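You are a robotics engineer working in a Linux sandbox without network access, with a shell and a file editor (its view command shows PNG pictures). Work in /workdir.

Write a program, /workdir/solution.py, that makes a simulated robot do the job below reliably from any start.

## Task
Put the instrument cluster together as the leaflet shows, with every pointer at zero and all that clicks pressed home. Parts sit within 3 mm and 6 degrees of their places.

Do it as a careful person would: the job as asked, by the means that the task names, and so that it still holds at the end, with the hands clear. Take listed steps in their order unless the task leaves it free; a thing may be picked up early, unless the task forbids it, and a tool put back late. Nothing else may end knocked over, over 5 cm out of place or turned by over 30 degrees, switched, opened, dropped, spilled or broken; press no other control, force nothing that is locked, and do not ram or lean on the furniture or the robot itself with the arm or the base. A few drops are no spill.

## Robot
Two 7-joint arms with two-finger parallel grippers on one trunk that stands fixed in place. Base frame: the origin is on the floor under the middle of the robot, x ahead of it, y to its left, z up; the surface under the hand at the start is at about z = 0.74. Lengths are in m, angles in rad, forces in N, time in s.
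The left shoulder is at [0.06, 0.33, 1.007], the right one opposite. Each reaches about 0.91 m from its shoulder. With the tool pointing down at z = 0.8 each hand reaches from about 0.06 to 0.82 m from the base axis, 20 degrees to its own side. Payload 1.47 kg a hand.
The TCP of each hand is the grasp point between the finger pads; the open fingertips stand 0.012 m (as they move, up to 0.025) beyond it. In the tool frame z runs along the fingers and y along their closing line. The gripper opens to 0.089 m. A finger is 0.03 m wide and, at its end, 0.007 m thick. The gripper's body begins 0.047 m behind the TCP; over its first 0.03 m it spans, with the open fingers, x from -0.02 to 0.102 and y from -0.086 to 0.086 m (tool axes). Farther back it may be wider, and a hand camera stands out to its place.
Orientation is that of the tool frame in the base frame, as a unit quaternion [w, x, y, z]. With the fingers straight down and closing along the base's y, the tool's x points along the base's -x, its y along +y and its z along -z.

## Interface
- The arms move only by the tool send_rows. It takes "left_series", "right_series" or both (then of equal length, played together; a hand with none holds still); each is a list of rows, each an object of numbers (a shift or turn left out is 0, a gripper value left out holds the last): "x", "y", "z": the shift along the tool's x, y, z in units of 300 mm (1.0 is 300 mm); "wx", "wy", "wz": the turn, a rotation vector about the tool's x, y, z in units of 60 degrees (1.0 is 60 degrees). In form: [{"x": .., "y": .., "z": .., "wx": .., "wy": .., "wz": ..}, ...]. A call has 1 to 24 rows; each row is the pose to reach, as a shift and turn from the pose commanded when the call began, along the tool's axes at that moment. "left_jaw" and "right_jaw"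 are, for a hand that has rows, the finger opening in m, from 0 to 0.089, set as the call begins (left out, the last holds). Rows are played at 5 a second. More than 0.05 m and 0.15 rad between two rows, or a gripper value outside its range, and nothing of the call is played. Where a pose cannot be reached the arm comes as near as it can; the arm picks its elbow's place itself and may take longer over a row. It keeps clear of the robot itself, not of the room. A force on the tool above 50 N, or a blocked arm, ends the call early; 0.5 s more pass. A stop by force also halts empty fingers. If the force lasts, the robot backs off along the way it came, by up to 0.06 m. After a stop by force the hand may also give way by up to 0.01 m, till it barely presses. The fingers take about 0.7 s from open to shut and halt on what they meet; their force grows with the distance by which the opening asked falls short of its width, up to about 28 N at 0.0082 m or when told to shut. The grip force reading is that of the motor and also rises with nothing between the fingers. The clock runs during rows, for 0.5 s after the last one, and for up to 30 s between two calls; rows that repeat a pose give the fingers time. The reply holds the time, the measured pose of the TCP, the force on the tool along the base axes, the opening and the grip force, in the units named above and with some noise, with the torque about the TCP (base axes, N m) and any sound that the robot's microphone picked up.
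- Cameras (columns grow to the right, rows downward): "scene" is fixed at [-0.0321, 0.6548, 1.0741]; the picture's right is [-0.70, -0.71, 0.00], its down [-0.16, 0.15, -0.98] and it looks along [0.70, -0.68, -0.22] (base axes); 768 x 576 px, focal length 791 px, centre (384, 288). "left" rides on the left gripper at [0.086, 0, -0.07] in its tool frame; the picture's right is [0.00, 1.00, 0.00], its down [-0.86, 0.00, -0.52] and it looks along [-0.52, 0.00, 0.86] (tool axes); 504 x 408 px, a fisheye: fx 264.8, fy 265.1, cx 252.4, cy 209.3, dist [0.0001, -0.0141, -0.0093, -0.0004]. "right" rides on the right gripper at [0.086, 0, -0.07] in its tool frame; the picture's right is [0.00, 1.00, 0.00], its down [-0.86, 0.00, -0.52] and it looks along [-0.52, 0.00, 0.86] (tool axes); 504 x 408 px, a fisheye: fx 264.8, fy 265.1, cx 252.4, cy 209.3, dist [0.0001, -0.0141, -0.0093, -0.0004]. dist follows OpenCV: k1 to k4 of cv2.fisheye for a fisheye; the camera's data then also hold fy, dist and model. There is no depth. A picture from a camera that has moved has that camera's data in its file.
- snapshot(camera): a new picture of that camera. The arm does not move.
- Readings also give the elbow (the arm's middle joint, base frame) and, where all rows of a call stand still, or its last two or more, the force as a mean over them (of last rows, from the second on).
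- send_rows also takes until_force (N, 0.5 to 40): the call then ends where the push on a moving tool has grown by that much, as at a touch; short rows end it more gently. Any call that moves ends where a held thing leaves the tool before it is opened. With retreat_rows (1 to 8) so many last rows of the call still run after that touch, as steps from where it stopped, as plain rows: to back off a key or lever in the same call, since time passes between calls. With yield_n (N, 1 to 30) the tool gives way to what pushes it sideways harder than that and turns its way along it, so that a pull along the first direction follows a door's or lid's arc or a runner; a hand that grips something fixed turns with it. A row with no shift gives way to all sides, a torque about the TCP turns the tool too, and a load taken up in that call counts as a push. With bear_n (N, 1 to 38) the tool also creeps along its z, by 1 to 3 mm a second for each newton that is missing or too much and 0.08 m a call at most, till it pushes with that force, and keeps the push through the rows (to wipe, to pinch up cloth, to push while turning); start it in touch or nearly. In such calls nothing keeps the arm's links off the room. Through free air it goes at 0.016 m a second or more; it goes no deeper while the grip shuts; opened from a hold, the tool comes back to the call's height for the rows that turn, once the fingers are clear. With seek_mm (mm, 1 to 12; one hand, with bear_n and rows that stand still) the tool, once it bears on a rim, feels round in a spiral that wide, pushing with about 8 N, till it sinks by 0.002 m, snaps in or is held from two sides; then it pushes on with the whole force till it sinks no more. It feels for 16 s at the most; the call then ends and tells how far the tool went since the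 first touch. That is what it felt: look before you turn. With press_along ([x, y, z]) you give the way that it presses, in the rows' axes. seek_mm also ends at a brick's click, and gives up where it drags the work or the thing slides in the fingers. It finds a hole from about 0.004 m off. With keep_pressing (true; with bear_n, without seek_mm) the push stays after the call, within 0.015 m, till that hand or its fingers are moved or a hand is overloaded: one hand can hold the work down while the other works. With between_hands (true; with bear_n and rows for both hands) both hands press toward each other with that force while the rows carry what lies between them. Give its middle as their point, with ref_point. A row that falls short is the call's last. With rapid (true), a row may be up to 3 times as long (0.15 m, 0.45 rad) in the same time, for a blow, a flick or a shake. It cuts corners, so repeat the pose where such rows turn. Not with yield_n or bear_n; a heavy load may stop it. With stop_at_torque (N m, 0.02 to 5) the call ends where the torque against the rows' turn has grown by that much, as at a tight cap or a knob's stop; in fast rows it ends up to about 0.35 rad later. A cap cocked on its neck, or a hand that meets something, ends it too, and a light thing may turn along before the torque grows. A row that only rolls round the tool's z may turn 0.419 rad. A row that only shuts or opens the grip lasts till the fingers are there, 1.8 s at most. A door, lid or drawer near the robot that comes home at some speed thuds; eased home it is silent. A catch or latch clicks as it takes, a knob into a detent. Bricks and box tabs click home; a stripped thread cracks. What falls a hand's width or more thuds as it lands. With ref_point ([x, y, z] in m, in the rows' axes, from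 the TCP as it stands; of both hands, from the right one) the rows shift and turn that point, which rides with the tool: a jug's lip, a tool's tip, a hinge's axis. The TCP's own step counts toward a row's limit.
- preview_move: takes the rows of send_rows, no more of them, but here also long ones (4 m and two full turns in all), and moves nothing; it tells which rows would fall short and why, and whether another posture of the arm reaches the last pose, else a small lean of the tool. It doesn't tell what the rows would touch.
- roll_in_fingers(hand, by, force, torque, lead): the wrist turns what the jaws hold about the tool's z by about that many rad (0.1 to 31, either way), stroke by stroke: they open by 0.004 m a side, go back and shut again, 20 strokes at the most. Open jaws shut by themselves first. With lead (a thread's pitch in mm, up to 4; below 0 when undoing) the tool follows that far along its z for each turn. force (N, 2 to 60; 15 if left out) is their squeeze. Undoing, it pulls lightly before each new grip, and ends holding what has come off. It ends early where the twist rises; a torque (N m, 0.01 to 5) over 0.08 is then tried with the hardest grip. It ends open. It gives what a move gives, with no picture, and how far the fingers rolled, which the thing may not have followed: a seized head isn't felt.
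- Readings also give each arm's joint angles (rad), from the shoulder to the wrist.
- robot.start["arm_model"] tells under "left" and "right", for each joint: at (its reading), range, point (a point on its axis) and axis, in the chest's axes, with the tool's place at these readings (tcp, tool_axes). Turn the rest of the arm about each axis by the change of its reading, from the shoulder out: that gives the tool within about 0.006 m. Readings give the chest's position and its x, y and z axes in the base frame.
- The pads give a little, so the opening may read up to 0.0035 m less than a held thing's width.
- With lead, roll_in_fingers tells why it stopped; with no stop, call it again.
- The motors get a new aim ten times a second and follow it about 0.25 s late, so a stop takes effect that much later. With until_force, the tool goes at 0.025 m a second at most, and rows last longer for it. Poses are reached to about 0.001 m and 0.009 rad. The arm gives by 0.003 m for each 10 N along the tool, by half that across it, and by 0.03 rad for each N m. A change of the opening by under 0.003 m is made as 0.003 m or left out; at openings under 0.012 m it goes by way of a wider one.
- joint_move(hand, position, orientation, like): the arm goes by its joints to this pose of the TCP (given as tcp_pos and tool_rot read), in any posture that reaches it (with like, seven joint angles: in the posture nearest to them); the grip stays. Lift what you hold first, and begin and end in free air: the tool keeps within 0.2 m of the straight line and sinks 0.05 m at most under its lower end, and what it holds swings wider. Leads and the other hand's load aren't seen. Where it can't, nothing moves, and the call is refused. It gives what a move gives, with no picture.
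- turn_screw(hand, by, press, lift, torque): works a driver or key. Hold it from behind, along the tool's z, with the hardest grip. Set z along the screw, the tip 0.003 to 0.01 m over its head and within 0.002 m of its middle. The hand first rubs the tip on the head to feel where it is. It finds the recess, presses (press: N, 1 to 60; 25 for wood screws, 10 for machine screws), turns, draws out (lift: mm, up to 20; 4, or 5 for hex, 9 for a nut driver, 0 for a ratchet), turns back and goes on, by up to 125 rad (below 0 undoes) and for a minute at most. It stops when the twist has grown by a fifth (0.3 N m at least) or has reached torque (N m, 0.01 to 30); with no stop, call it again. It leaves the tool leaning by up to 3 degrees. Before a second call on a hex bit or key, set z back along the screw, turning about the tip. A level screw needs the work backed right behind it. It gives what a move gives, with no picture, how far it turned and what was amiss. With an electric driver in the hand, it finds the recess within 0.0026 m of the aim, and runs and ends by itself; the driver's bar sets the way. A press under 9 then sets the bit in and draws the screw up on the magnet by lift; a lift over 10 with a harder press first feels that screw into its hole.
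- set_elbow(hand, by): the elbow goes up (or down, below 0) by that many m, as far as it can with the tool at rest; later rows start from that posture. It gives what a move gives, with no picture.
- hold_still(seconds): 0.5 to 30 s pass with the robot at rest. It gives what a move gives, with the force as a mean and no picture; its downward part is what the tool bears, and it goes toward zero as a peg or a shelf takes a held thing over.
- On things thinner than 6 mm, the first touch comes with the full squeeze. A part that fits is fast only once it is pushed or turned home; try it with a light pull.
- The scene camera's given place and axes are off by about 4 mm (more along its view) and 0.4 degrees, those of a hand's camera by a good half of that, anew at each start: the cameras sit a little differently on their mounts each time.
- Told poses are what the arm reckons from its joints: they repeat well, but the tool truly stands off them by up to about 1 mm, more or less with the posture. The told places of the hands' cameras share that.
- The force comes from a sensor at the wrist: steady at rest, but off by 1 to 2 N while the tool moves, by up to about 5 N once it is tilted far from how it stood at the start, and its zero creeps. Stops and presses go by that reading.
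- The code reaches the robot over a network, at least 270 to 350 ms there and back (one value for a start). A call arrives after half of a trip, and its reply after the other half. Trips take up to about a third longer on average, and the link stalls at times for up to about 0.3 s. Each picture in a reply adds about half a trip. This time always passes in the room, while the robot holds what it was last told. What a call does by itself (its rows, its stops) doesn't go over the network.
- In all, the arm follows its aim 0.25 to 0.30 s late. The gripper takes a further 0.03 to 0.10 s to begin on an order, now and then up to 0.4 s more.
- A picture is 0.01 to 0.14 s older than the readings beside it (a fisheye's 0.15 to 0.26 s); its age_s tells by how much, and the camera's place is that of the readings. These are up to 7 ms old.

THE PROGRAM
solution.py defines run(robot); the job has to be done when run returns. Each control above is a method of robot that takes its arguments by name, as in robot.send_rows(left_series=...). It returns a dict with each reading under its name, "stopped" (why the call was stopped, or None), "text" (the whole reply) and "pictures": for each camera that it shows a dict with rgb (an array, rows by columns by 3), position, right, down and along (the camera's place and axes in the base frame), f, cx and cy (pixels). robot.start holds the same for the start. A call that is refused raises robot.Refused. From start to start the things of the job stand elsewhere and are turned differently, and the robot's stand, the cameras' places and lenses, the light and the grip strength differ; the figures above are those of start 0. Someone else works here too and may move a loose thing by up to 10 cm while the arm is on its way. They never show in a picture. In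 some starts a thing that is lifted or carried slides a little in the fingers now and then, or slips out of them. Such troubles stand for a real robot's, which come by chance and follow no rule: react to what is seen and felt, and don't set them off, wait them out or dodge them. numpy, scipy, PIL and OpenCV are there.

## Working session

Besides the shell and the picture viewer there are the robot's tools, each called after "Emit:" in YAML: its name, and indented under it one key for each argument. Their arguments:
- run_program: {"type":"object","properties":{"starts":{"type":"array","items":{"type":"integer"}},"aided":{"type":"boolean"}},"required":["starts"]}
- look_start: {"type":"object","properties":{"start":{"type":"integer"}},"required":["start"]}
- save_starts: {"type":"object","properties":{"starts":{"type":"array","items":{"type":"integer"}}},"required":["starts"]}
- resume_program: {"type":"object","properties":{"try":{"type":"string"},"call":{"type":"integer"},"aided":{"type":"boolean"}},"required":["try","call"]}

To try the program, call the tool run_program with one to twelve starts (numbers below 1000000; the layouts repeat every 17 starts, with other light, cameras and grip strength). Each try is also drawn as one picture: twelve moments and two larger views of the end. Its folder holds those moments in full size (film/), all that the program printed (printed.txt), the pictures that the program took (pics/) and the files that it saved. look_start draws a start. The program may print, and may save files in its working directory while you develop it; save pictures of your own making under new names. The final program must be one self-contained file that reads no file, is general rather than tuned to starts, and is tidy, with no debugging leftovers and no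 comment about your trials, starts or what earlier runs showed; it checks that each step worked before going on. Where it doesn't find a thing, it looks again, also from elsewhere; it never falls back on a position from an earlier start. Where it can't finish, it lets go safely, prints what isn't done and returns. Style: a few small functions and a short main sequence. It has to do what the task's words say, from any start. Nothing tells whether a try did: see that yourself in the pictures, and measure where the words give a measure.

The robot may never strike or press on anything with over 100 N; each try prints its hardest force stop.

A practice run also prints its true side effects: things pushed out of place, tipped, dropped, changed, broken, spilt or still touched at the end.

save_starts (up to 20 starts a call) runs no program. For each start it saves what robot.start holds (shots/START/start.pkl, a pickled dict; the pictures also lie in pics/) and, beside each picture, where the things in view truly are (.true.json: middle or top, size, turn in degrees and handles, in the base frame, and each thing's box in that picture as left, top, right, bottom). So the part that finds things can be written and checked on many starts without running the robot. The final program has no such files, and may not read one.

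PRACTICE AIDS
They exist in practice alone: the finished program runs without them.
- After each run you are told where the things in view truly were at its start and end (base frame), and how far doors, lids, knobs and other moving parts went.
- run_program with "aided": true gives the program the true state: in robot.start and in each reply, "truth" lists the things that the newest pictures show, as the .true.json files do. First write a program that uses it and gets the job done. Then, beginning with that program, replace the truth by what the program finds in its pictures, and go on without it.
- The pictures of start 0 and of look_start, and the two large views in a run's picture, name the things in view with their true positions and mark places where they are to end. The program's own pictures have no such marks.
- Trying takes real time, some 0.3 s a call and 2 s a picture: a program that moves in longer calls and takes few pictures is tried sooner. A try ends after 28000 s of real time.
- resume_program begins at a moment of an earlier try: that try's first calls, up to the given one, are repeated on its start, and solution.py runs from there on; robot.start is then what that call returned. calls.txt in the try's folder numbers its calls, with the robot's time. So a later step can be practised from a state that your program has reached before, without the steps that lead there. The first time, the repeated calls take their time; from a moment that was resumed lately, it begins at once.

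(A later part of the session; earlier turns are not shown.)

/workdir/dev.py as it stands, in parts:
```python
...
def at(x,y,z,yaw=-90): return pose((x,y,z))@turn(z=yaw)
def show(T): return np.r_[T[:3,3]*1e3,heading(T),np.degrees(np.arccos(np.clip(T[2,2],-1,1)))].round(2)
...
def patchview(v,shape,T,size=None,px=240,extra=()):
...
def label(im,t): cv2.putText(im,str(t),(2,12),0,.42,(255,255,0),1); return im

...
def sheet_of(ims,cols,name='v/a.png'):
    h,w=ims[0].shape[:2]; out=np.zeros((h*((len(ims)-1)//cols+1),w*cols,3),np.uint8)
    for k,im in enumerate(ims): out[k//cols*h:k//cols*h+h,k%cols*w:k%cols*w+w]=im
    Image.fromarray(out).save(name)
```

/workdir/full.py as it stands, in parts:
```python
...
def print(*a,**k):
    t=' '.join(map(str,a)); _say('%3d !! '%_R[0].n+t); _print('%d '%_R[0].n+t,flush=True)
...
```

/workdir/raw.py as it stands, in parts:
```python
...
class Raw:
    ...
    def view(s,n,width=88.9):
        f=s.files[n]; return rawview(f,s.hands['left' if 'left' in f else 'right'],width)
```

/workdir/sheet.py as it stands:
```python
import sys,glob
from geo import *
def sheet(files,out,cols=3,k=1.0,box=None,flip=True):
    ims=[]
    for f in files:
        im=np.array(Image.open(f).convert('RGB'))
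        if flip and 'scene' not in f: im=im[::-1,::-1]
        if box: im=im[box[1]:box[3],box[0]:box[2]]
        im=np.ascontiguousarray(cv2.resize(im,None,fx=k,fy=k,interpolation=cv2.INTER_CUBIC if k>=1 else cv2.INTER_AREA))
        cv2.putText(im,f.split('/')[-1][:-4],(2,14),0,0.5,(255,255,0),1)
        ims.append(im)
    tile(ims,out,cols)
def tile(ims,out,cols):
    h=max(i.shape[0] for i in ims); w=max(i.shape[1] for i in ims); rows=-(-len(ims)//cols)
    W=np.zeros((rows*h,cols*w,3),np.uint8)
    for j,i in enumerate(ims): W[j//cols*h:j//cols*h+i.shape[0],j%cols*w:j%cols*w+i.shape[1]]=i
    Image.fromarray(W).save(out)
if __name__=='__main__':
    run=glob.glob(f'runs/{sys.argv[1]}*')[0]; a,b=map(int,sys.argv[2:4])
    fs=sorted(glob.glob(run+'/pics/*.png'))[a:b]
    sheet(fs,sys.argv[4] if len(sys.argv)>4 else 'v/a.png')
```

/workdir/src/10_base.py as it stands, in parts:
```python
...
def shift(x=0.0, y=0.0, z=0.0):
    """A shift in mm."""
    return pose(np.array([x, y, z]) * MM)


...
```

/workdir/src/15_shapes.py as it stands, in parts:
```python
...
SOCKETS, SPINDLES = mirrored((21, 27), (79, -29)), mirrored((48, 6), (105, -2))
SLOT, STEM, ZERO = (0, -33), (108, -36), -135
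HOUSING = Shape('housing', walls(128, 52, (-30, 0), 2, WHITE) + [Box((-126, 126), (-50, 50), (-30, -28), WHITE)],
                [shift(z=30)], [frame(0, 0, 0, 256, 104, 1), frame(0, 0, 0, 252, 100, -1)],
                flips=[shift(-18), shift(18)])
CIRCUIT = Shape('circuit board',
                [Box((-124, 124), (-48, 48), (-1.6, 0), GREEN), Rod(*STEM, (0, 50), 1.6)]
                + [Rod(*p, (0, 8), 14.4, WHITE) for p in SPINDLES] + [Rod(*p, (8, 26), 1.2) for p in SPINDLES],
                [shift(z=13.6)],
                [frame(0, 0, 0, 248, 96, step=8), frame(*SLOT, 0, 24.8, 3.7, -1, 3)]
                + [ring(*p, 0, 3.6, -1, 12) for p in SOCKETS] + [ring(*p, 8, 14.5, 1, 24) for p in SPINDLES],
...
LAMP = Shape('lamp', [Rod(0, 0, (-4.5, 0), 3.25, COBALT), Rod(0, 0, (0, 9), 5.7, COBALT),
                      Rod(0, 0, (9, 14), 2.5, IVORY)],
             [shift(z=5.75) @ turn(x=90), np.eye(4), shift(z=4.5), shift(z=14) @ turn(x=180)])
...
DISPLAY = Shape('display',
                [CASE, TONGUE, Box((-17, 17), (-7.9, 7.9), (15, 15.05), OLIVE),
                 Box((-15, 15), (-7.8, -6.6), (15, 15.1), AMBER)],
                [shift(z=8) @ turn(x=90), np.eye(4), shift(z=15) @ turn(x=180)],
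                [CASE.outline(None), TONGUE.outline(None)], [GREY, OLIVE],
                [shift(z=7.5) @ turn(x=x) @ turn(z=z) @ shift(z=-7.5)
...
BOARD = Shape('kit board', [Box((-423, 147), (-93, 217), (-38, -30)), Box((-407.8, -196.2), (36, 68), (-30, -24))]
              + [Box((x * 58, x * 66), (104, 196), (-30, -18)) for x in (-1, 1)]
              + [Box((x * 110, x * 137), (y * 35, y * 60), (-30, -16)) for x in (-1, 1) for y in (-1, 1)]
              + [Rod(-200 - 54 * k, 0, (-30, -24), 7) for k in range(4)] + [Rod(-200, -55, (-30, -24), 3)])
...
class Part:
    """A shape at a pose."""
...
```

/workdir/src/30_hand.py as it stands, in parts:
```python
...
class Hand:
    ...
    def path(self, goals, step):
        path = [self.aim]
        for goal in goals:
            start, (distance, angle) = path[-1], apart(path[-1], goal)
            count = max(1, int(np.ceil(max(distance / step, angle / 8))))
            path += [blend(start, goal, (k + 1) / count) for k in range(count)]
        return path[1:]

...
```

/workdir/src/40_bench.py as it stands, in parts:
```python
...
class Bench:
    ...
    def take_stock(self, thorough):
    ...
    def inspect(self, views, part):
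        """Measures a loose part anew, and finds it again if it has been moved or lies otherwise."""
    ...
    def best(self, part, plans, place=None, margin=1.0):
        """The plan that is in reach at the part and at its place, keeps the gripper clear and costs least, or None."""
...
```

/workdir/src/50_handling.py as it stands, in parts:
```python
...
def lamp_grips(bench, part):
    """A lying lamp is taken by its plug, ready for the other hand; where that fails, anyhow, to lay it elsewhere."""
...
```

Emit:
run_program:
  starts: [119,137,138,127,111,96,114,115,133,117,118,112]

```text
start 119: the program ran to its end; ended at 1414 s after 766 calls; force stops 0; side effects: none; picture: runs/040_start119/film.png
truly, at the start (base frame, m): cluster circuit board middle [0.653, -0.08, 0.786], turned -90.0 degrees; dial plate middle [0.653, 0.205, 0.763], turned -90.0 degrees; blue dial lamp middle [0.532, 0.091, 0.754], turned -98.0 degrees; mileage display middle [0.534, 0.339, 0.756], turned 18.0 degrees; long orange pointer middle [0.494, 0.129, 0.759], turned -90.0 degrees; long orange pointer middle [0.494, 0.237, 0.759], turned -90.0 degrees; short orange pointer middle [0.5, 0.177, 0.759], turned -90.0 degrees; short orange pointer middle [0.5, 0.285, 0.759], turned -90.0 degrees; black cluster hood middle [0.487, -0.408, 0.759], turned -96.0 degrees; clear cluster lens middle [0.634, -0.424, 0.763], turned -96.0 degrees; red trip button middle [0.42, -0.009, 0.754], turned -32.0 degrees; cluster housing middle [0.503, -0.08, 0.763], turned -90.0 degrees; small blue kit board middle [0.554, -0.415, 0.753], turned -96.0 degrees; wide blue kit board middle [0.565, 0.058, 0.75], turned -90.0 degrees
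truly, at the end (base frame, m): cluster circuit board middle [0.504, -0.081, 0.782], turned -90.0 degrees; dial plate middle [0.504, -0.081, 0.773], turned -90.0 degrees; mileage display middle [0.471, -0.081, 0.763], turned -90.0 degrees; long orange pointer middle [0.501, -0.12, 0.783], turned -90.0 degrees; long orange pointer middle [0.501, -0.024, 0.783], turned -90.0 degrees; short orange pointer middle [0.499, 0.027, 0.783], turned -89.0 degrees; short orange pointer middle [0.499, -0.183, 0.783], turned -91.0 degrees; black cluster hood middle [0.503, -0.08, 0.784], turned -90.0 degrees; clear cluster lens middle [0.503, -0.08, 0.792], turned -90.0 degrees; red trip button middle [0.468, -0.189, 0.807], turned -143.0 degrees; cluster housing middle [0.503, -0.08, 0.763], turned -90.0 degrees; small blue kit board middle [0.554, -0.415, 0.753], turned -96.0 degrees; wide blue kit board middle [0.565, 0.058, 0.75], turned -90.0 degrees
All parts are fitted.

start 137: the program ran to its end; ended at 1646 s after 889 calls; force stops 0; side effects: none; picture: runs/040_start137/film.png
truly, at the start (base frame, m): cluster circuit board middle [0.653, 0.02, 0.786], turned -90.0 degrees; dial plate middle [0.726, 0.319, 0.759], turned 1.0 degrees; blue dial lamp middle [0.553, 0.2, 0.754], turned 11.0 degrees; blue dial lamp middle [0.528, 0.296, 0.754], turned -91.0 degrees; blue dial lamp middle [0.446, 0.245, 0.754], turned -42.0 degrees; blue dial lamp middle [0.413, 0.266, 0.754], turned -146.0 degrees; mileage display middle [0.601, 0.41, 0.756], turned -105.0 degrees; long orange pointer middle [0.494, 0.229, 0.759], turned -90.0 degrees; long orange pointer middle [0.494, 0.337, 0.759], turned -90.0 degrees; short orange pointer middle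 [0.5, 0.277, 0.759], turned -90.0 degrees; short orange pointer middle [0.5, 0.385, 0.759], turned -90.0 degrees; black cluster hood middle [0.504, -0.302, 0.759], turned -97.0 degrees; clear cluster lens middle [0.651, -0.32, 0.763], turned -97.0 degrees; red trip button middle [0.404, 0.079, 0.746], turned 121.0 degrees; cluster housing middle [0.503, 0.02, 0.763], turned -90.0 degrees; wide blue kit board middle [0.565, 0.158, 0.75], turned -90.0 degrees
truly, at the end (base frame, m): cluster circuit board middle [0.504, 0.02, 0.782], turned -90.0 degrees; dial plate middle [0.504, 0.02, 0.773], turned -90.0 degrees; mileage display middle [0.471, 0.02, 0.763], turned -91.0 degrees; long orange pointer middle [0.501, -0.019, 0.783], turned -90.0 degrees; long orange pointer middle [0.501, 0.077, 0.783], turned -91.0 degrees; short orange pointer middle [0.499, 0.128, 0.783], turned -91.0 degrees; short orange pointer middle [0.499, -0.082, 0.783], turned -90.0 degrees; black cluster hood middle [0.503, 0.02, 0.784], turned -90.0 degrees; clear cluster lens middle [0.503, 0.02, 0.792], turned -90.0 degrees; red trip button middle [0.468, -0.088, 0.807], turned 50.0 degrees; cluster housing middle [0.503, 0.02, 0.763], turned -90.0 degrees; wide blue kit board middle [0.565, 0.158, 0.75], turned -90.0 degrees; small blue kit board middle [0.572, -0.31, 0.753], turned -97.0 degrees
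lamp: the lamp could not be taken
All parts are fitted.

start 138: the program ran to its end; ended at 1380 s after 783 calls; force stops 0; side effects: none; picture: runs/040_start138/film.png
truly, at the start (base frame, m): cluster circuit board middle [0.703, -0.03, 0.786], turned -90.0 degrees; dial plate middle [0.75, 0.304, 0.759], turned 15.0 degrees; blue dial lamp middle [0.582, 0.306, 0.754], turned -21.0 degrees; blue dial lamp middle [0.481, 0.053, 0.754], turned -37.0 degrees; blue dial lamp middle [0.484, 0.154, 0.754], turned -111.0 degrees; blue dial lamp middle [0.427, 0.247, 0.746], turned -124.0 degrees; mileage display middle [0.505, 0.378, 0.756], turned -51.0 degrees; long orange pointer middle [0.544, 0.179, 0.759], turned -90.0 degrees; long orange pointer middle [0.544, 0.287, 0.759], turned -90.0 degrees; short orange pointer middle [0.55, 0.227, 0.759], turned -90.0 degrees; short orange pointer middle [0.55, 0.335, 0.759], turned -90.0 degrees; black cluster hood middle [0.545, -0.377, 0.759], turned -80.0 degrees; clear cluster lens middle [0.691, -0.352, 0.763], turned -80.0 degrees; red trip button middle [0.627, 0.141, 0.754], turned 156.0 degrees; cluster housing middle [0.553, -0.03, 0.763], turned -90.0 degrees; small blue kit board middle [0.612, -0.366, 0.753], turned -80.0 degrees
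truly, at the end (base frame, m): cluster circuit board middle [0.553, -0.029, 0.782], turned -90.0 degrees; dial plate middle [0.552, -0.029, 0.773], turned -90.0 degrees; mileage display middle [0.52, -0.029, 0.763], turned -90.0 degrees; long orange pointer middle [0.55, -0.068, 0.783], turned -90.0 degrees; long orange pointer middle [0.55, 0.028, 0.783], turned -90.0 degrees; short orange pointer middle [0.548, 0.079, 0.783], turned -89.0 degrees; short orange pointer middle [0.548, -0.131, 0.783], turned -91.0 degrees; black cluster hood middle [0.553, -0.03, 0.784], turned -90.0 degrees; clear cluster lens middle [0.553, -0.03, 0.792], turned -90.0 degrees; red trip button middle [0.517, -0.137, 0.807], turned 66.0 degrees; cluster housing middle [0.553, -0.03, 0.763], turned -90.0 degrees; small blue kit board middle [0.612, -0.366, 0.753], turned -80.0 degrees; wide blue kit board middle [0.615, 0.108, 0.75], turned -90.0 degrees
All parts are fitted.

start 127: the program ran to its end; ended at 1375 s after 746 calls; force stops 0; side effects: none; picture: runs/040_start127/film.png
truly, at the start (base frame, m): cluster circuit board middle [0.603, -0.03, 0.786], turned -90.0 degrees; dial plate middle [0.626, 0.278, 0.759], turned 77.0 degrees; blue dial lamp middle [0.391, 0.218, 0.754], turned 70.0 degrees; blue dial lamp middle [0.378, 0.084, 0.754], turned 21.0 degrees; blue dial lamp middle [0.566, 0.116, 0.754], turned -78.0 degrees; blue dial lamp middle [0.481, 0.293, 0.755], turned 151.0 degrees; mileage display middle [0.37, 0.354, 0.756], turned 145.0 degrees; long orange pointer middle [0.444, 0.179, 0.759], turned -90.0 degrees; long orange pointer middle [0.444, 0.287, 0.759], turned -90.0 degrees; short orange pointer middle [0.45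, 0.227, 0.759], turned -90.0 degrees; short orange pointer middle [0.45, 0.335, 0.759], turned -90.0 degrees; black cluster hood middle [0.385, -0.37, 0.759], turned 85.0 degrees; clear cluster lens middle [0.607, -0.379, 0.763], turned -95.0 degrees; red trip button middle [0.364, 0.265, 0.754], turned -31.0 degrees; cluster housing middle [0.453, -0.03, 0.763], turned -90.0 degrees; wide blue kit board middle [0.515, 0.108, 0.75], turned -90.0 degrees
truly, at the end (base frame, m): cluster circuit board middle [0.454, -0.03, 0.782], turned -90.0 degrees; dial plate middle [0.454, -0.03, 0.773], turned -90.0 degrees; mileage display middle [0.421, -0.03, 0.763], turned -89.0 degrees; long orange pointer middle [0.451, -0.07, 0.783], turned -90.0 degrees; long orange pointer middle [0.451, 0.026, 0.783], turned -89.0 degrees; short orange pointer middle [0.45, -0.133, 0.783], turned -89.0 degrees; short orange pointer middle [0.449, 0.077, 0.783], turned -90.0 degrees; black cluster hood middle [0.453, -0.03, 0.784], turned 90.0 degrees; clear cluster lens middle [0.453, -0.03, 0.792], turned -90.0 degrees; red trip button middle [0.418, -0.138, 0.807], turned -121.0 degrees; cluster housing middle [0.453, -0.03, 0.763], turned -90.0 degrees; wide blue kit board middle [0.515, 0.108, 0.75], turned -90.0 degrees; small blue kit board middle [0.527, -0.372, 0.753], turned -95.0 degrees; cluster leaflet middle [0.828, -0.082, 0.873], turned -91.0 degrees
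All parts are fitted.

start 111: the program ran to its end; ended at 1464 s after 785 calls; force stops 0; side effects: none; picture: runs/040_start111/film.png
truly, at the start (base frame, m): cluster circuit board middle [0.653, -0.08, 0.786], turned -90.0 degrees; dial plate middle [0.653, 0.205, 0.763], turned -90.0 degrees; blue dial lamp middle [0.734, 0.101, 0.746], turned -128.0 degrees; blue dial lamp middle [0.43, 0.086, 0.754], turned -29.0 degrees; blue dial lamp middle [0.747, 0.042, 0.746], turned -18.0 degrees; blue dial lamp middle [0.734, 0.131, 0.746], turned -4.0 degrees; mileage display middle [0.448, 0.354, 0.748], turned 173.0 degrees; long orange pointer middle [0.494, 0.129, 0.759], turned -90.0 degrees; long orange pointer middle [0.494, 0.237, 0.759], turned -90.0 degrees; short orange pointer middle [0.5, 0.177, 0.759], turned -90.0 degrees; short orange pointer middle [0.5, 0.285, 0.759], turned -90.0 degrees; black cluster hood middle [0.479, -0.436, 0.759], turned 99.0 degrees; clear cluster lens middle [0.655, -0.405, 0.763], turned -94.0 degrees; red trip button middle [0.427, -0.004, 0.754], turned -1.0 degrees; cluster housing middle [0.503, -0.08, 0.763], turned -90.0 degrees; wide blue kit board middle [0.565, 0.058, 0.75], turned -90.0 degrees
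truly, at the end (base frame, m): cluster circuit board middle [0.503, -0.079, 0.782], turned -90.0 degrees; dial plate middle [0.503, -0.079, 0.773], turned -90.0 degrees; mileage display middle [0.47, -0.079, 0.763], turned -90.0 degrees; long orange pointer middle [0.5, -0.118, 0.783], turned -90.0 degrees; long orange pointer middle [0.501, -0.022, 0.783], turned -90.0 degrees; short orange pointer middle [0.499, 0.029, 0.783], turned -89.0 degrees; short orange pointer middle [0.498, -0.181, 0.783], turned -90.0 degrees; black cluster hood middle [0.503, -0.08, 0.784], turned 90.0 degrees; clear cluster lens middle [0.503, -0.08, 0.792], turned -90.0 degrees; red trip button middle [0.467, -0.187, 0.807], turned -111.0 degrees; cluster housing middle [0.503, -0.08, 0.763], turned -90.0 degrees; wide blue kit board middle [0.565, 0.058, 0.75], turned -90.0 degrees; small blue kit board middle [0.575, -0.4, 0.753], turned -94.0 degrees
All parts are fitted.

start 96: the program ran to its end; ended at 1286 s after 698 calls; force stops 0; side effects: none; picture: runs/040_start96/film.png
truly, at the start (base frame, m): cluster circuit board middle [0.653, 0.02, 0.786], turned -90.0 degrees; dial plate middle [0.657, 0.387, 0.759], turned 105.0 degrees; blue dial lamp middle [0.515, 0.169, 0.754], turned -94.0 degrees; blue dial lamp middle [0.424, 0.325, 0.754], turned 1.0 degrees; blue dial lamp middle [0.748, 0.131, 0.746], turned 62.0 degrees; blue dial lamp middle [0.439, 0.371, 0.754], turned 40.0 degrees; mileage display middle [0.411, 0.424, 0.756], turned 141.0 degrees; long orange pointer middle [0.494, 0.229, 0.759], turned -90.0 degrees; long orange pointer middle [0.494, 0.337, 0.759], turned -90.0 degrees; short orange pointer middle [0.5,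 0.277, 0.759], turned -90.0 degrees; short orange pointer middle [0.5, 0.385, 0.759], turned -90.0 degrees; black cluster hood middle [0.516, -0.286, 0.759], turned -90.0 degrees; clear cluster lens middle [0.664, -0.286, 0.763], turned -90.0 degrees; red trip button middle [0.734, 0.226, 0.746], turned 169.0 degrees; cluster housing middle [0.503, 0.02, 0.763], turned -90.0 degrees; wide blue kit board middle [0.565, 0.158, 0.75], turned -90.0 degrees
truly, at the end (base frame, m): cluster circuit board middle [0.503, 0.02, 0.782], turned -90.0 degrees; dial plate middle [0.503, 0.02, 0.773], turned -90.0 degrees; mileage display middle [0.47, 0.02, 0.763], turned -92.0 degrees; long orange pointer middle [0.5, 0.076, 0.783], turned -89.0 degrees; long orange pointer middle [0.5, -0.019, 0.783], turned -90.0 degrees; short orange pointer middle [0.498, 0.128, 0.783], turned -90.0 degrees; short orange pointer middle [0.499, -0.083, 0.783], turned -88.0 degrees; black cluster hood middle [0.503, 0.02, 0.784], turned -90.0 degrees; clear cluster lens middle [0.503, 0.02, 0.792], turned -90.0 degrees; red trip button middle [0.467, -0.088, 0.807], turned 79.0 degrees; cluster housing middle [0.503, 0.02, 0.763], turned -90.0 degrees; wide blue kit board middle [0.565, 0.158, 0.75], turned -90.0 degrees; small blue kit board middle [0.584, -0.286, 0.753], turned -90.0 degrees
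All parts are fitted.

start 114: the program ran to its end; ended at 1320 s after 726 calls; force stops 0; side effects: none; picture: runs/040_start114/film.png
truly, at the start (base frame, m): cluster circuit board middle [0.603, 0.02, 0.786], turned -90.0 degrees; dial plate middle [0.603, 0.305, 0.763], turned -90.0 degrees; blue dial lamp middle [0.399, 0.229, 0.754], turned 170.0 degrees; blue dial lamp middle [0.493, 0.178, 0.754], turned 36.0 degrees; blue dial lamp middle [0.362, 0.182, 0.754], turned -9.0 degrees; blue dial lamp middle [0.365, 0.309, 0.754], turned -60.0 degrees; mileage display middle [0.586, 0.451, 0.749], turned 179.0 degrees; long orange pointer middle [0.444, 0.229, 0.759], turned -90.0 degrees; long orange pointer middle [0.444, 0.337, 0.759], turned -90.0 degrees; short orange pointer middle [0.45, 0.277, 0.759], turned -90.0 degrees; short orange pointer middle [0.45, 0.385, 0.759], turned -90.0 degrees; black cluster hood middle [0.403, -0.36, 0.759], turned -80.0 degrees; clear cluster lens middle [0.597, -0.296, 0.763], turned -92.0 degrees; red trip button middle [0.683, 0.354, 0.746], turned 142.0 degrees; wide blue kit board middle [0.515, 0.158, 0.75], turned -90.0 degrees; cluster housing middle [0.453, 0.02, 0.763], turned -90.0 degrees
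truly, at the end (base frame, m): cluster circuit board middle [0.454, 0.019, 0.782], turned -90.0 degrees; dial plate middle [0.454, 0.019, 0.773], turned -90.0 degrees; mileage display middle [0.421, 0.019, 0.763], turned -91.0 degrees; long orange pointer middle [0.451, -0.02, 0.783], turned -90.0 degrees; long orange pointer middle [0.451, 0.076, 0.783], turned -92.0 degrees; short orange pointer middle [0.449, -0.083, 0.783], turned -90.0 degrees; short orange pointer middle [0.449, 0.127, 0.783], turned -89.0 degrees; black cluster hood middle [0.453, 0.02, 0.784], turned -90.0 degrees; clear cluster lens middle [0.453, 0.02, 0.792], turned -90.0 degrees; red trip button middle [0.417, -0.089, 0.807], turned 51.0 degrees; wide blue kit board middle [0.515, 0.158, 0.75], turned -90.0 degrees; cluster housing middle [0.453, 0.02, 0.763], turned -90.0 degrees; small blue kit board middle [0.517, -0.293, 0.753], turned -92.0 degrees
All parts are fitted.

start 115: the program ran to its end; ended at 1319 s after 747 calls; force stops 0; side effects: none; picture: runs/040_start115/film.png
truly, at the start (base frame, m): cluster circuit board middle [0.653, -0.03, 0.786], turned -90.0 degrees; dial plate middle [0.72, 0.316, 0.759], turned 43.0 degrees; blue dial lamp middle [0.742, 0.026, 0.746], turned -3.0 degrees; blue dial lamp middle [0.432, 0.255, 0.754], turned 32.0 degrees; blue dial lamp middle [0.412, 0.134, 0.754], turned -73.0 degrees; blue dial lamp middle [0.472, 0.332, 0.754], turned 17.0 degrees; mileage display middle [0.421, 0.39, 0.756], turned -92.0 degrees; long orange pointer middle [0.494, 0.179, 0.759], turned -90.0 degrees; long orange pointer middle [0.494, 0.287, 0.759], turned -90.0 degrees; short orange pointer middle [0.5, 0.227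, 0.759], turned -90.0 degrees; short orange pointer middle [0.5, 0.335, 0.759], turned -90.0 degrees; black cluster hood middle [0.489, -0.449, 0.759], turned 78.0 degrees; clear cluster lens middle [0.648, -0.358, 0.763], turned -93.0 degrees; red trip button middle [0.444, 0.124, 0.754], turned -170.0 degrees; cluster housing middle [0.503, -0.03, 0.763], turned -90.0 degrees; wide blue kit board middle [0.565, 0.108, 0.75], turned -90.0 degrees
truly, at the end (base frame, m): cluster circuit board middle [0.503, -0.031, 0.782], turned -90.0 degrees; dial plate middle [0.503, -0.031, 0.773], turned -90.0 degrees; mileage display middle [0.47, -0.031, 0.763], turned -91.0 degrees; long orange pointer middle [0.501, 0.026, 0.783], turned -90.0 degrees; long orange pointer middle [0.501, -0.07, 0.783], turned -90.0 degrees; short orange pointer middle [0.499, -0.133, 0.783], turned -90.0 degrees; short orange pointer middle [0.499, 0.077, 0.783], turned -89.0 degrees; black cluster hood middle [0.504, -0.03, 0.784], turned 90.0 degrees; clear cluster lens middle [0.504, -0.03, 0.792], turned -90.0 degrees; red trip button middle [0.467, -0.139, 0.807], turned 100.0 degrees; cluster housing middle [0.504, -0.03, 0.763], turned -90.0 degrees; wide blue kit board middle [0.565, 0.108, 0.75], turned -90.0 degrees; small blue kit board middle [0.569, -0.354, 0.753], turned -93.0 degrees
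All parts are fitted.

start 133: the program ran to its end; ended at 1718 s after 959 calls; force stops 0; side effects: none; picture: runs/040_start133/film.png
truly, at the start (base frame, m): cluster circuit board middle [0.753, -0.03, 0.786], turned -90.0 degrees; dial plate middle [0.753, 0.255, 0.763], turned -90.0 degrees; blue dial lamp middle [0.869, 0.188, 0.746], turned -82.0 degrees; blue dial lamp middle [0.513, 0.221, 0.754], turned -38.0 degrees; blue dial lamp middle [0.841, 0.054, 0.746], turned 172.0 degrees; blue dial lamp middle [0.708, 0.212, 0.754], turned -171.0 degrees; mileage display middle [0.629, 0.39, 0.756], turned 85.0 degrees; long orange pointer middle [0.594, 0.179, 0.759], turned -90.0 degrees; long orange pointer middle [0.594, 0.287, 0.759], turned -90.0 degrees; short orange pointer middle [0.6, 0.227, 0.759], turned -90.0 degrees; short orange pointer middle [0.6, 0.335, 0.759], turned -90.0 degrees; black cluster hood middle [0.613, -0.398, 0.759], turned 101.0 degrees; clear cluster lens middle [0.75, -0.374, 0.763], turned -84.0 degrees; red trip button middle [0.555, 0.329, 0.754], turned 96.0 degrees; cluster housing middle [0.603, -0.03, 0.763], turned -90.0 degrees; wide blue kit board middle [0.665, 0.108, 0.75], turned -90.0 degrees
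truly, at the end (base frame, m): cluster circuit board middle [0.603, -0.03, 0.782], turned -90.0 degrees; dial plate middle [0.603, -0.03, 0.773], turned -90.0 degrees; mileage display middle [0.57, -0.03, 0.763], turned -91.0 degrees; long orange pointer middle [0.6, -0.069, 0.783], turned -89.0 degrees; long orange pointer middle [0.6, 0.027, 0.783], turned -89.0 degrees; short orange pointer middle [0.599, -0.132, 0.783], turned -90.0 degrees; short orange pointer middle [0.598, 0.078, 0.783], turned -90.0 degrees; black cluster hood middle [0.603, -0.03, 0.784], turned 90.0 degrees; clear cluster lens middle [0.603, -0.03, 0.792], turned -90.0 degrees; red trip button middle [0.567, -0.138, 0.807], turned 6.0 degrees; cluster housing middle [0.603, -0.03, 0.763], turned -90.0 degrees; wide blue kit board middle [0.665, 0.108, 0.75], turned -90.0 degrees
dial plate: the dial plate slipped
All parts are fitted.

start 117: the program ran to its end; ended at 1335 s after 712 calls; force stops 0; side effects: none; picture: runs/040_start117/film.png
truly, at the start (base frame, m): cluster circuit board middle [0.653, 0.07, 0.786], turned -90.0 degrees; dial plate middle [0.729, 0.427, 0.759], turned 176.0 degrees; blue dial lamp middle [0.401, 0.365, 0.746], turned -70.0 degrees; blue dial lamp middle [0.431, 0.353, 0.754], turned 23.0 degrees; blue dial lamp middle [0.549, 0.237, 0.754], turned -17.0 degrees; blue dial lamp middle [0.588, 0.233, 0.754], turned 39.0 degrees; mileage display middle [0.424, 0.444, 0.756], turned 145.0 degrees; long orange pointer middle [0.494, 0.279, 0.759], turned -90.0 degrees; long orange pointer middle [0.494, 0.387, 0.759], turned -90.0 degrees; short orange pointer middle [0.5, 0.327, 0.759], turned -90.0 degrees; short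 orange pointer middle [0.5, 0.435, 0.759], turned -90.0 degrees; black cluster hood middle [0.494, -0.295, 0.759], turned -93.0 degrees; clear cluster lens middle [0.671, -0.251, 0.763], turned -88.0 degrees; red trip button middle [0.456, 0.24, 0.754], turned 8.0 degrees; cluster housing middle [0.503, 0.07, 0.763], turned -90.0 degrees; wide blue kit board middle [0.565, 0.208, 0.75], turned -90.0 degrees
truly, at the end (base frame, m): cluster circuit board middle [0.503, 0.07, 0.782], turned -90.0 degrees; dial plate middle [0.503, 0.07, 0.773], turned -90.0 degrees; mileage display middle [0.47, 0.07, 0.763], turned -90.0 degrees; long orange pointer middle [0.5, 0.031, 0.783], turned -89.0 degrees; long orange pointer middle [0.5, 0.127, 0.783], turned -90.0 degrees; short orange pointer middle [0.499, -0.032, 0.783], turned -89.0 degrees; short orange pointer middle [0.498, 0.178, 0.783], turned -91.0 degrees; black cluster hood middle [0.503, 0.07, 0.784], turned -90.0 degrees; clear cluster lens middle [0.503, 0.07, 0.792], turned -90.0 degrees; red trip button middle [0.467, -0.038, 0.807], turned -82.0 degrees; cluster housing middle [0.503, 0.07, 0.763], turned -90.0 degrees; wide blue kit board middle [0.565, 0.208, 0.75], turned -90.0 degrees; small blue kit board middle [0.591, -0.253, 0.753], turned -88.0 degrees
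All parts are fitted.

start 118: the program ran to its end; ended at 1273 s after 713 calls; force stops 0; side effects: none; picture: runs/040_start118/film.png
truly, at the start (base frame, m): cluster circuit board middle [0.603, -0.03, 0.786], turned -90.0 degrees; dial plate middle [0.639, 0.34, 0.759], turned -174.0 degrees; blue dial lamp middle [0.404, 0.333, 0.754], turned 139.0 degrees; blue dial lamp middle [0.361, 0.148, 0.754], turned 90.0 degrees; blue dial lamp middle [0.392, 0.212, 0.754], turned -167.0 degrees; blue dial lamp middle [0.688, 0.175, 0.746], turned -50.0 degrees; mileage display middle [0.484, 0.381, 0.756], turned -123.0 degrees; long orange pointer middle [0.444, 0.179, 0.759], turned -90.0 degrees; long orange pointer middle [0.444, 0.287, 0.759], turned -90.0 degrees; short orange pointer middle [0.45, 0.227, 0.759], turned -90.0 degrees; short orange pointer middle [0.45, 0.335, 0.759], turned -90.0 degrees; black cluster hood middle [0.446, -0.439, 0.759], turned 108.0 degrees; clear cluster lens middle [0.623, -0.366, 0.763], turned -90.0 degrees; red trip button middle [0.365, 0.26, 0.754], turned 55.0 degrees; cluster housing middle [0.453, -0.03, 0.763], turned -90.0 degrees; wide blue kit board middle [0.515, 0.108, 0.75], turned -90.0 degrees
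truly, at the end (base frame, m): cluster circuit board middle [0.453, -0.03, 0.782], turned -90.0 degrees; dial plate middle [0.453, -0.03, 0.773], turned -90.0 degrees; mileage display middle [0.42, -0.03, 0.763], turned -91.0 degrees; long orange pointer middle [0.45, -0.069, 0.783], turned -90.0 degrees; long orange pointer middle [0.45, 0.027, 0.783], turned -90.0 degrees; short orange pointer middle [0.448, -0.132, 0.783], turned -89.0 degrees; short orange pointer middle [0.448, 0.078, 0.783], turned -89.0 degrees; black cluster hood middle [0.453, -0.03, 0.784], turned 90.0 degrees; clear cluster lens middle [0.453, -0.03, 0.792], turned -90.0 degrees; red trip button middle [0.417, -0.138, 0.807], turned -35.0 degrees; cluster housing middle [0.453, -0.03, 0.763], turned -90.0 degrees; wide blue kit board middle [0.515, 0.108, 0.75], turned -90.0 degrees
All parts are fitted.

start 112: the program ran to its end; ended at 1395 s after 750 calls; force stops 0; side effects: none; picture: runs/040_start112/film.png
truly, at the start (base frame, m): cluster circuit board middle [0.703, 0.07, 0.786], turned -90.0 degrees; dial plate middle [0.764, 0.42, 0.759], turned -173.0 degrees; blue dial lamp middle [0.795, 0.326, 0.746], turned 28.0 degrees; blue dial lamp middle [0.792, 0.243, 0.746], turned -12.0 degrees; blue dial lamp middle [0.794, 0.187, 0.746], turned 93.0 degrees; blue dial lamp middle [0.634, 0.28, 0.754], turned -75.0 degrees; mileage display middle [0.605, 0.45, 0.76], turned -90.0 degrees; long orange pointer middle [0.544, 0.279, 0.759], turned -90.0 degrees; long orange pointer middle [0.544, 0.387, 0.759], turned -90.0 degrees; short orange pointer middle [0.55, 0.327, 0.759], turned -90.0 degrees; short orange pointer middle [0.55, 0.435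, 0.759], turned -90.0 degrees; black cluster hood middle [0.528, -0.28, 0.759], turned 107.0 degrees; clear cluster lens middle [0.71, -0.246, 0.763], turned -86.0 degrees; red trip button middle [0.451, 0.365, 0.746], turned 125.0 degrees; cluster housing middle [0.553, 0.07, 0.763], turned -90.0 degrees; small blue kit board middle [0.63, -0.251, 0.753], turned -86.0 degrees
truly, at the end (base frame, m): cluster circuit board middle [0.553, 0.07, 0.782], turned -90.0 degrees; dial plate middle [0.553, 0.071, 0.773], turned -90.0 degrees; mileage display middle [0.52, 0.07, 0.763], turned -90.0 degrees; long orange pointer middle [0.551, 0.031, 0.783], turned -90.0 degrees; long orange pointer middle [0.55, 0.127, 0.783], turned -88.0 degrees; short orange pointer middle [0.549, -0.032, 0.783], turned -92.0 degrees; short orange pointer middle [0.548, 0.178, 0.783], turned -88.0 degrees; black cluster hood middle [0.553, 0.07, 0.784], turned 90.0 degrees; clear cluster lens middle [0.553, 0.07, 0.792], turned -90.0 degrees; red trip button middle [0.517, -0.038, 0.807], turned 34.0 degrees; cluster housing middle [0.553, 0.07, 0.763], turned -90.0 degrees; small blue kit board middle [0.63, -0.251, 0.753], turned -86.0 degrees; wide blue kit board middle [0.615, 0.208, 0.75], turned -90.0 degrees
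All parts are fitted.
```

```bash
cd /workdir; export OMP_NUM_THREADS=1; cat raw.py | head -50; cat t91.py t92.py; ls runs/040_start137 | head; head -c 900 runs/040_start137/calls.txt; ls runs/040_start137/pics | wc -l
```

```text
"views from the pictures of a run without a log"
from dev import *
import json,os
def rawview(path,hand,width=88.9):
    p=geo.loadpic(path); C=pose(p['position'],Rotation.from_matrix(np.array([p['right'],p['down'],p['along']]).T).as_matrix())
    hand.pose=C@inv(CAMERA); hand.width=width; v=View(p,hand); v.file=path; return v
def bench0(): return Bench(types.SimpleNamespace(start=pickle.load(open('shots/0/start.pkl','rb'))))
class Raw:
    "pictures of a raw run by number, with the hands calibrated as in get_ready"
    def __init__(s,run,H):
        s.d=rundir(run); s.hands={c:FakeHand(c) for c in('left','right')}; s.B=bench0()
        s.files={int(os.path.basename(f).split('_')[0]):f for f in glob.glob(s.d+'/pics/*.png') if 'scene' not in f}
        N=sorted(n for n in s.files if n)
        for c,h in s.hands.items():
            own=[n for n in N if c in s.files[n]]; k=next(i for i,n in enumerate(own) if abs(s.view(n).tool[2,2]+1)<.01)
            W=[s.view(n) for n in own[k-1:k+1]]; h.white=W[0].white(); calibrate(h,W[:1],[])
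            P=[Part(HOUSING,H),Part(CIRCUIT,H@shift(0,150,-16.4))]; h.share=calibrate(h,W,P); h.housing=P[0].pose; h.level=P[0].pose[2,3]-.03
    def view(s,n,width=88.9):
        f=s.files[n]; return rawview(f,s.hands['left' if 'left' in f else 'right'],width)
"camera height/place of the pictures of a raw run"
from raw import *
d=rundir(sys.argv[1]); F=sorted(glob.glob(d+'/pics/*.json'),key=lambda f:int(os.path.basename(f).split('_')[0]))
snaps=[l.split()[:2] for l in open(d+'/calls.txt') if 'snapshot' in l]; F=[f for f in F if not os.path.basename(f).startswith('000')]
print(len(F),len(snaps))
for f,(c,t) in zip(F,snaps):
    if int(sys.argv[2])<=int(c)<=int(sys.argv[3]):
        v=rawview(f.replace('.json','.png'),FakeHand('left')); print(c,t,os.path.basename(f)[:-5],(v.tool[:3,3]*1e3).round(1),round(heading(v.tool@DOWN)),round(180-tilt(v.tool)))
from raw import *
d=rundir(sys.argv[1])
ims=[label(np.ascontiguousarray(np.clip(255*(np.array(Image.open(glob.glob(d+'/pics/%03d_*.png'%int(n))[0]).convert('RGB'))/255)**.7,0,255).astype(np.uint8)[::-1,::-1]),n) for n in sys.argv[2].split(',')]
sheet_of(ims,min(3,len(ims)))
calls.txt
film
film.png
pics
printed.txt
solution.py
1 3.2 s joint_move
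2 4.5 s send_rows
3 5.6 s send_rows
4 9.0 s joint_move
5 10.3 s send_rows
6 10.7 s snapshot
7 17.1 s send_rows
8 17.4 s snapshot
9 24.4 s joint_move
10 25.7 s send_rows
11 26.0 s snapshot
12 29.6 s joint_move
13 31.7 s send_rows
14 32.8 s send_rows
15 35.9 s joint_move
16 37.2 s send_rows
17 37.5 s snapshot
18 43.7 s joint_move
19 45.0 s send_rows
20 45.3 s snapshot
21 47.0 s send_rows
22 49.6 s joint_move
23 50.9 s send_rows
24 51.3 s snapshot
25 52.5 s send_rows
26 54.7 s joint_move
27 56.0 s send_rows
28 56.3 s snapshot
29 59.1 s joint_move
30 61.2 s send_rows
31 62.3 s send_rows
32 64.1 s joint_move
33 65.3 s send_rows
34 65.7 s snapshot
35 67.0 s send_rows
36 69.5 s joint_move
37 71.6 s send_rows
38 71.9 s snapshot
39 73.2 s send_rows
40 75.0 s joint_move
41 76.3 s send_rows
42 76.6 s snapshot
43 77.9 s send_rows
44 79.9 s joint_move
45 81.2 s send_rows
46 81.5 s 302
```

```bash
cd /workdir; export OMP_NUM_THREADS=1; cat > t116.py <<'E'
"for each raw run: the last picture that shows the bare circuit board in the housing"
from raw import *
ims=[]
for d in sorted(glob.glob('runs/%03d_*'%int(sys.argv[1]))):
    F=sorted((f for f in glob.glob(d+'/pics/*.png') if 'scene' not in f),key=lambda f:int(os.path.basename(f).split('_')[0])); good=[]
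    for f in F:
        a=np.array(Image.open(f).convert('RGB')).astype(float)[::2,::2]+3
        g=((a[...,1]>1.35*a[...,0])&(a[...,1]>1.2*a[...,2])).mean()
        if g>.055: good.append((f,g))
    f=good[-1][0]
    ims.append(label(np.ascontiguousarray(np.array(Image.open(f).convert('RGB'))[::-1,::-1][120:]),d[9:]+' '+os.path.basename(f)))
sheet_of(ims,4)
E
python3 t116.py 40; python3 t91.py 40:137 90 420 | awk '{print $1,$3,$4,$5,$6,$7,$8,$9}' | tr '\n' ';' | cut -c1-6000
```

```text
148       ;96 119_left [672.7 349.7 849.5] -15 0 ;98 121_left [692.2 426.8 850. ] -15 0;100 123_left [614.6 405.6 803.3] -15 0 ;113 139_right [567.2 152. 915.8] 90 30 ;115 142_right [497.5 152.7 915.2] 90 30 ;127 156_right [474.6 21.2 832.1] 0 0 ;144 175_left [424.9 345.3 850. ] 112 0;146 177_left [349.2 316.9 849.6] 112 0 ;150 181_left [410.4 265.5 802. ] -71 0;166 199_left [372.7 324.7 850.7] -180 0 ;168 201_left [372.2 244.3 850. ] -180 0;170 203_left [442.5 281.3 803.2] -176 0 ;184 219_right [567.9 158.1 913.5] 90 30 ;186 221_right [497.7 158. 912.8] 90 30 ;198 234_right [524.2 37.9 827.9] -140 0 ;215 252_left [511.3 121.3 850.9] -91 0 ;217 255_left [591.8 119.9 850.7] -91 0 ;219 257_left [552.8 190.8 802.6] -88 0 ;235 274_left [504.2 376.5 849.1] 90 0 ;237 276_left [424.4 376.3 849.5] 90 0 ;239 278_left [466.4 306. 803. ] 86 0;253 293_right [567.8 157.5 912.9] 90 30 ;255 295_right [497.3 157.1 911.6] 90 30 ;267 308_right [523.8 7.1 826.6] 140 0 ;284 326_left [454.2 333.8 869.7] -178 15 ;286 328_left [458.4 253.9 869.4] -178 15 ;293 336_right [461. 329.8 849.7] -176 35 ;295 338_right [467. 249.8 850. ] -176 35;302 345_left [453.8 333.1 869.7] -177 15 ;304 348_left [459.6 252.3 869.1] -177 15 ;311 355_right [462. 330.3 849.8] -176 35 ;313 357_right [466.1 250.6 850.1] -176 35 ;320 365_left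 [453.8 334.6 868.3] -178 15 ;322 367_left [458.6 252.9 869.6] -178 15 ;329 374_right [462.7 331.9 849.6] -177 35 ;331 376_right [465.3 252. 849.8] -177 35 ;338 383_left [455.2 334.2 869.2] -178 15 ;340 386_left [457. 254.5 869.2] -178 15 ;347 393_right [462.8 333.5 850.4] -178 35 ;349 395_right [464.7 253.2 850.2] -178 35 ;356 403_left [456. 335.5 869.2] -180 15 ;358 405_left [456.8 256.2 869. ] -180 15;366 413_right [ 393.5 -400.2 944.8] -180 20;370 417_right [ 623.7 -398.9 944.5] -180 20;376 423_left [415.6 381.8 894.8] 180 20 ;380 427_left [545.5 381.2 893.7] 180 20 ;384 432_left [675. 381.3 894.8] 180 20 ;388 436_left [645.5 132.1 895. ] -180 20;392 440_left [415.4 131.5 894.2] -180 20 ;396 445_left [458. 339.5 869.5] 177 15 ;398 447_left [454.6 259.8 869.1] 177 15 ;405 454_right [463.1 332.8 850.2] -177 35 ;407 456_right [465.4 252.2 850. ] -178 35;414 463_left [456. 335.2 869.2] -180 15 ;416 466_left [456.7 256.7 868.9] -180 15 ;
```

View /workdir/v/a.png

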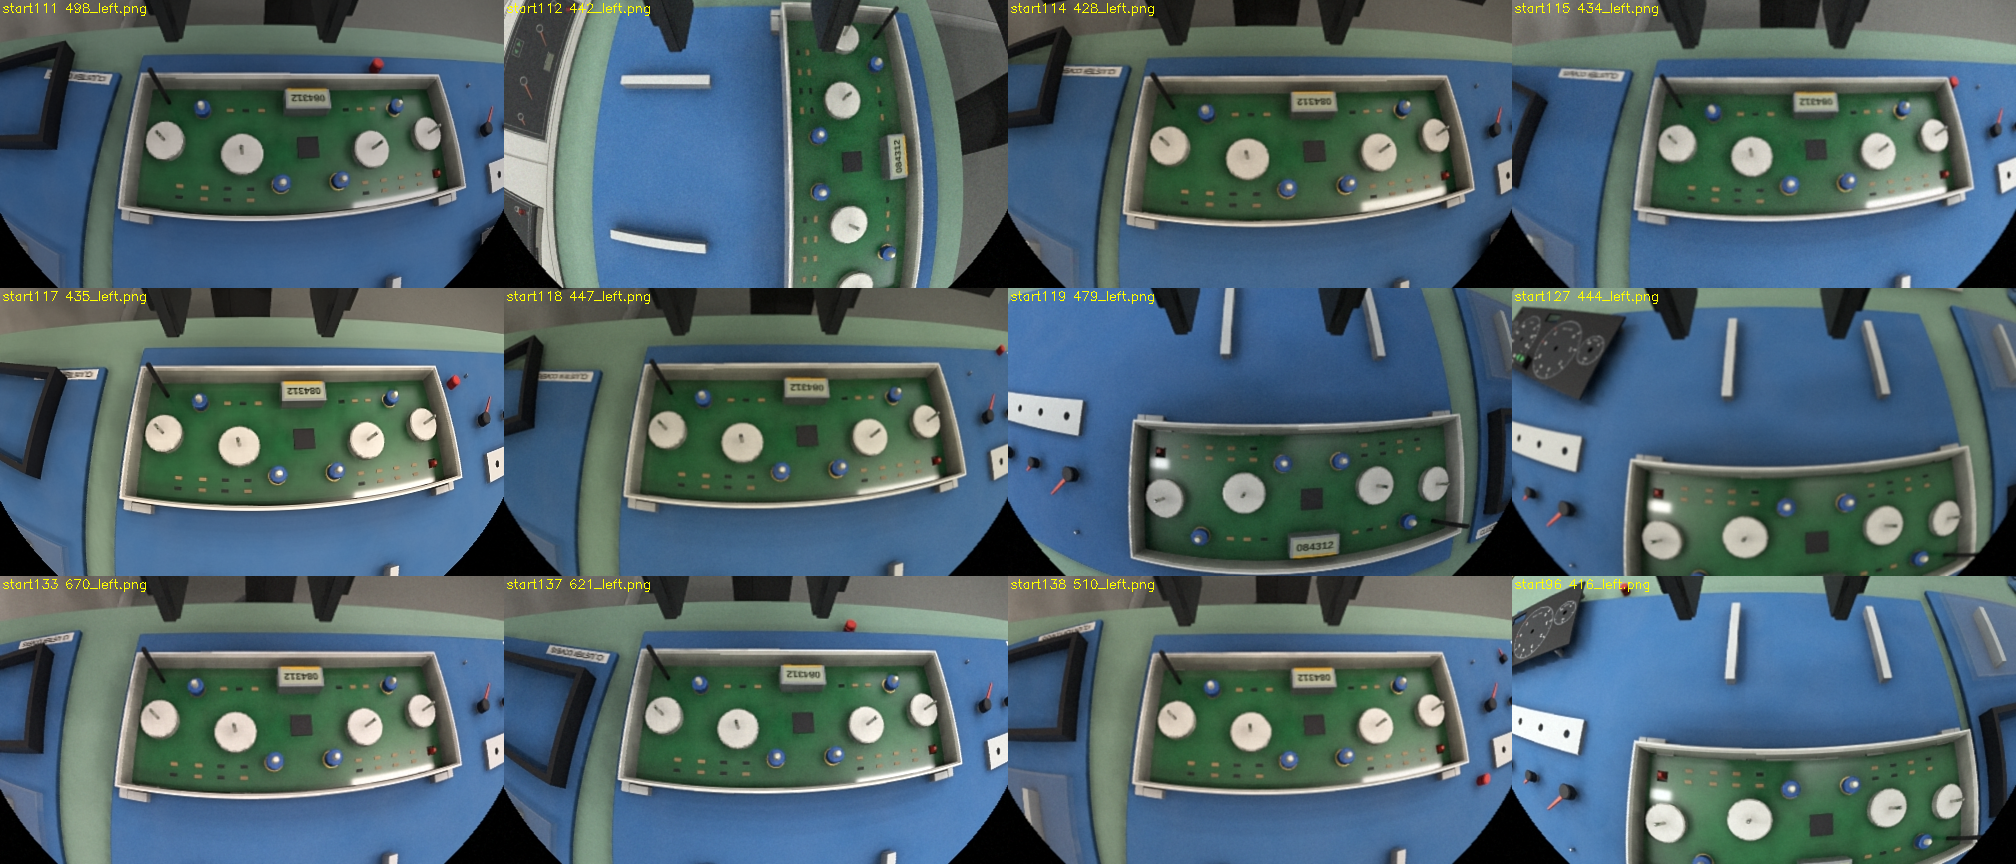

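```bash
cd /workdir; export OMP_NUM_THREADS=1; cat > t117.py <<'E'
from raw import *
import dev
H=at(.503,.02,.778); R=Raw('40:137',H); B=R.B
for c,h in R.hands.items():
    b=getattr(B,c); b.mount,b.white,b.level=h.mount,h.white,h.level; h.arm=b.arm
Hh=R.hands['right'].housing; B.fixed=[Part(HOUSING,Hh),Part(BOARD,Hh),Part(CIRCUIT,Hh@shift(z=-20.5))]; B.level=R.hands['right'].level
B.views=[R.view(n) for n in (413,417,423,427,432,436,440)]
B.fixed+=[Part(LAMP,Hh@shift(*p,-20.5)) for p in SOCKETS[:3]]+[Part(DISPLAY,Hh@shift(*SLOT,-20.5))]
B.take_stock(False)
for p in B.loose: print(p.shape.name,show(p.pose))
part=[p for p in B.loose if p.shape is LAMP][0]
for a,b in ((326,328),(336,338),(345,348),(355,357),(445,447),(454,456),(463,466)):
    B.inspect([R.view(a,60),R.view(b,60)],part); P=lamp_grips(B,part)
    print(a,show(part.pose),[(h.side,getattr(B.best(part,[p for p in P if p.hand is h]),'cost',None)) for h in B.hands])
sheet_of([patchview(R.view(n,60),LAMP,part.pose,size=35,px=400) for n in (463,466,454)],3)
E
python3 t117.py;  python3 t91.py 40:137 410 480 | awk '{print $1,$3,$4,$5,$6,$7,$8,$9}' | tr '\n' ';'
```

```text
dial plate [726.   318.78 762.07   0.7    2.3 ]
hood [ 504.67 -301.64  770.3    83.34    0.25]
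lens [ 651.8  -318.83  767.5   -96.68    0.  ]
lamp [523.1  296.   754.67  88.32  90.  ]
long pointer [502.38 328.34 763.78 134.81   0.  ]
long pointer [502.08 220.22 764.28 134.92   0.  ]
short pointer [502.2  274.04 764.58 133.75   0.  ]
short pointer [502.18 382.27 764.63 135.54   0.  ]
button [403.28  79.91 753.44  -0.     0.  ]
326 [522.2  294.45 753.26  94.45  90.  ] [('left', np.float64(76.06785753132354)), ('right', np.float64(71.1087929907003))]
336 [523.75 296.81 754.67  93.56  90.  ] [('left', np.float64(68.51897506017984)), ('right', np.float64(70.4882256167921))]
345 [522.29 294.24 753.35  94.04  90.  ] [('left', np.float64(75.95046898818113)), ('right', np.float64(71.11378846388185))]
355 [523.29 296.7  754.56  92.15  90.  ] [('left', np.float64(68.34196436093369)), ('right', np.float64(70.59737551452523))]
445 [522.39 294.81 753.36  92.07  90.  ] [('left', np.float64(76.08766756386744)), ('right', np.float64(71.12102417250976))]
454 [523.49 296.83 754.58  90.35  90.  ] [('left', np.float64(67.49707826330004)), ('right', np.float64(70.58199575456446))]
463 [522.27 294.59 753.34  93.18  90.  ] [('left', np.float64(75.84283432759538)), ('right', np.float64(71.14081650975452))]
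148       ;414 463_left [456. 335.2 869.2] -180 15 ;416 466_left [456.7 256.7 868.9] -180 15 ;423 473_right [461.6 331.5 850.3] -177 35 ;425 475_right [464.9 251.9 849.6] -176 35 ;427 477_right [506.5 295.8 803.3] -177 35 ;444 495_left [372.9 325.5 850.3] -180 0 ;446 497_left [373.2 244.1 850.2] -180 0 ;448 499_left [440.7 282.9 803.4] -177 0 ;462 513_right [567.8 158.7 913.3] 90 30 ;464 516_right [496.9 158.7 914. ] 90 30;476 528_right [479.9 98.9 827.6] -30 0 ;
```

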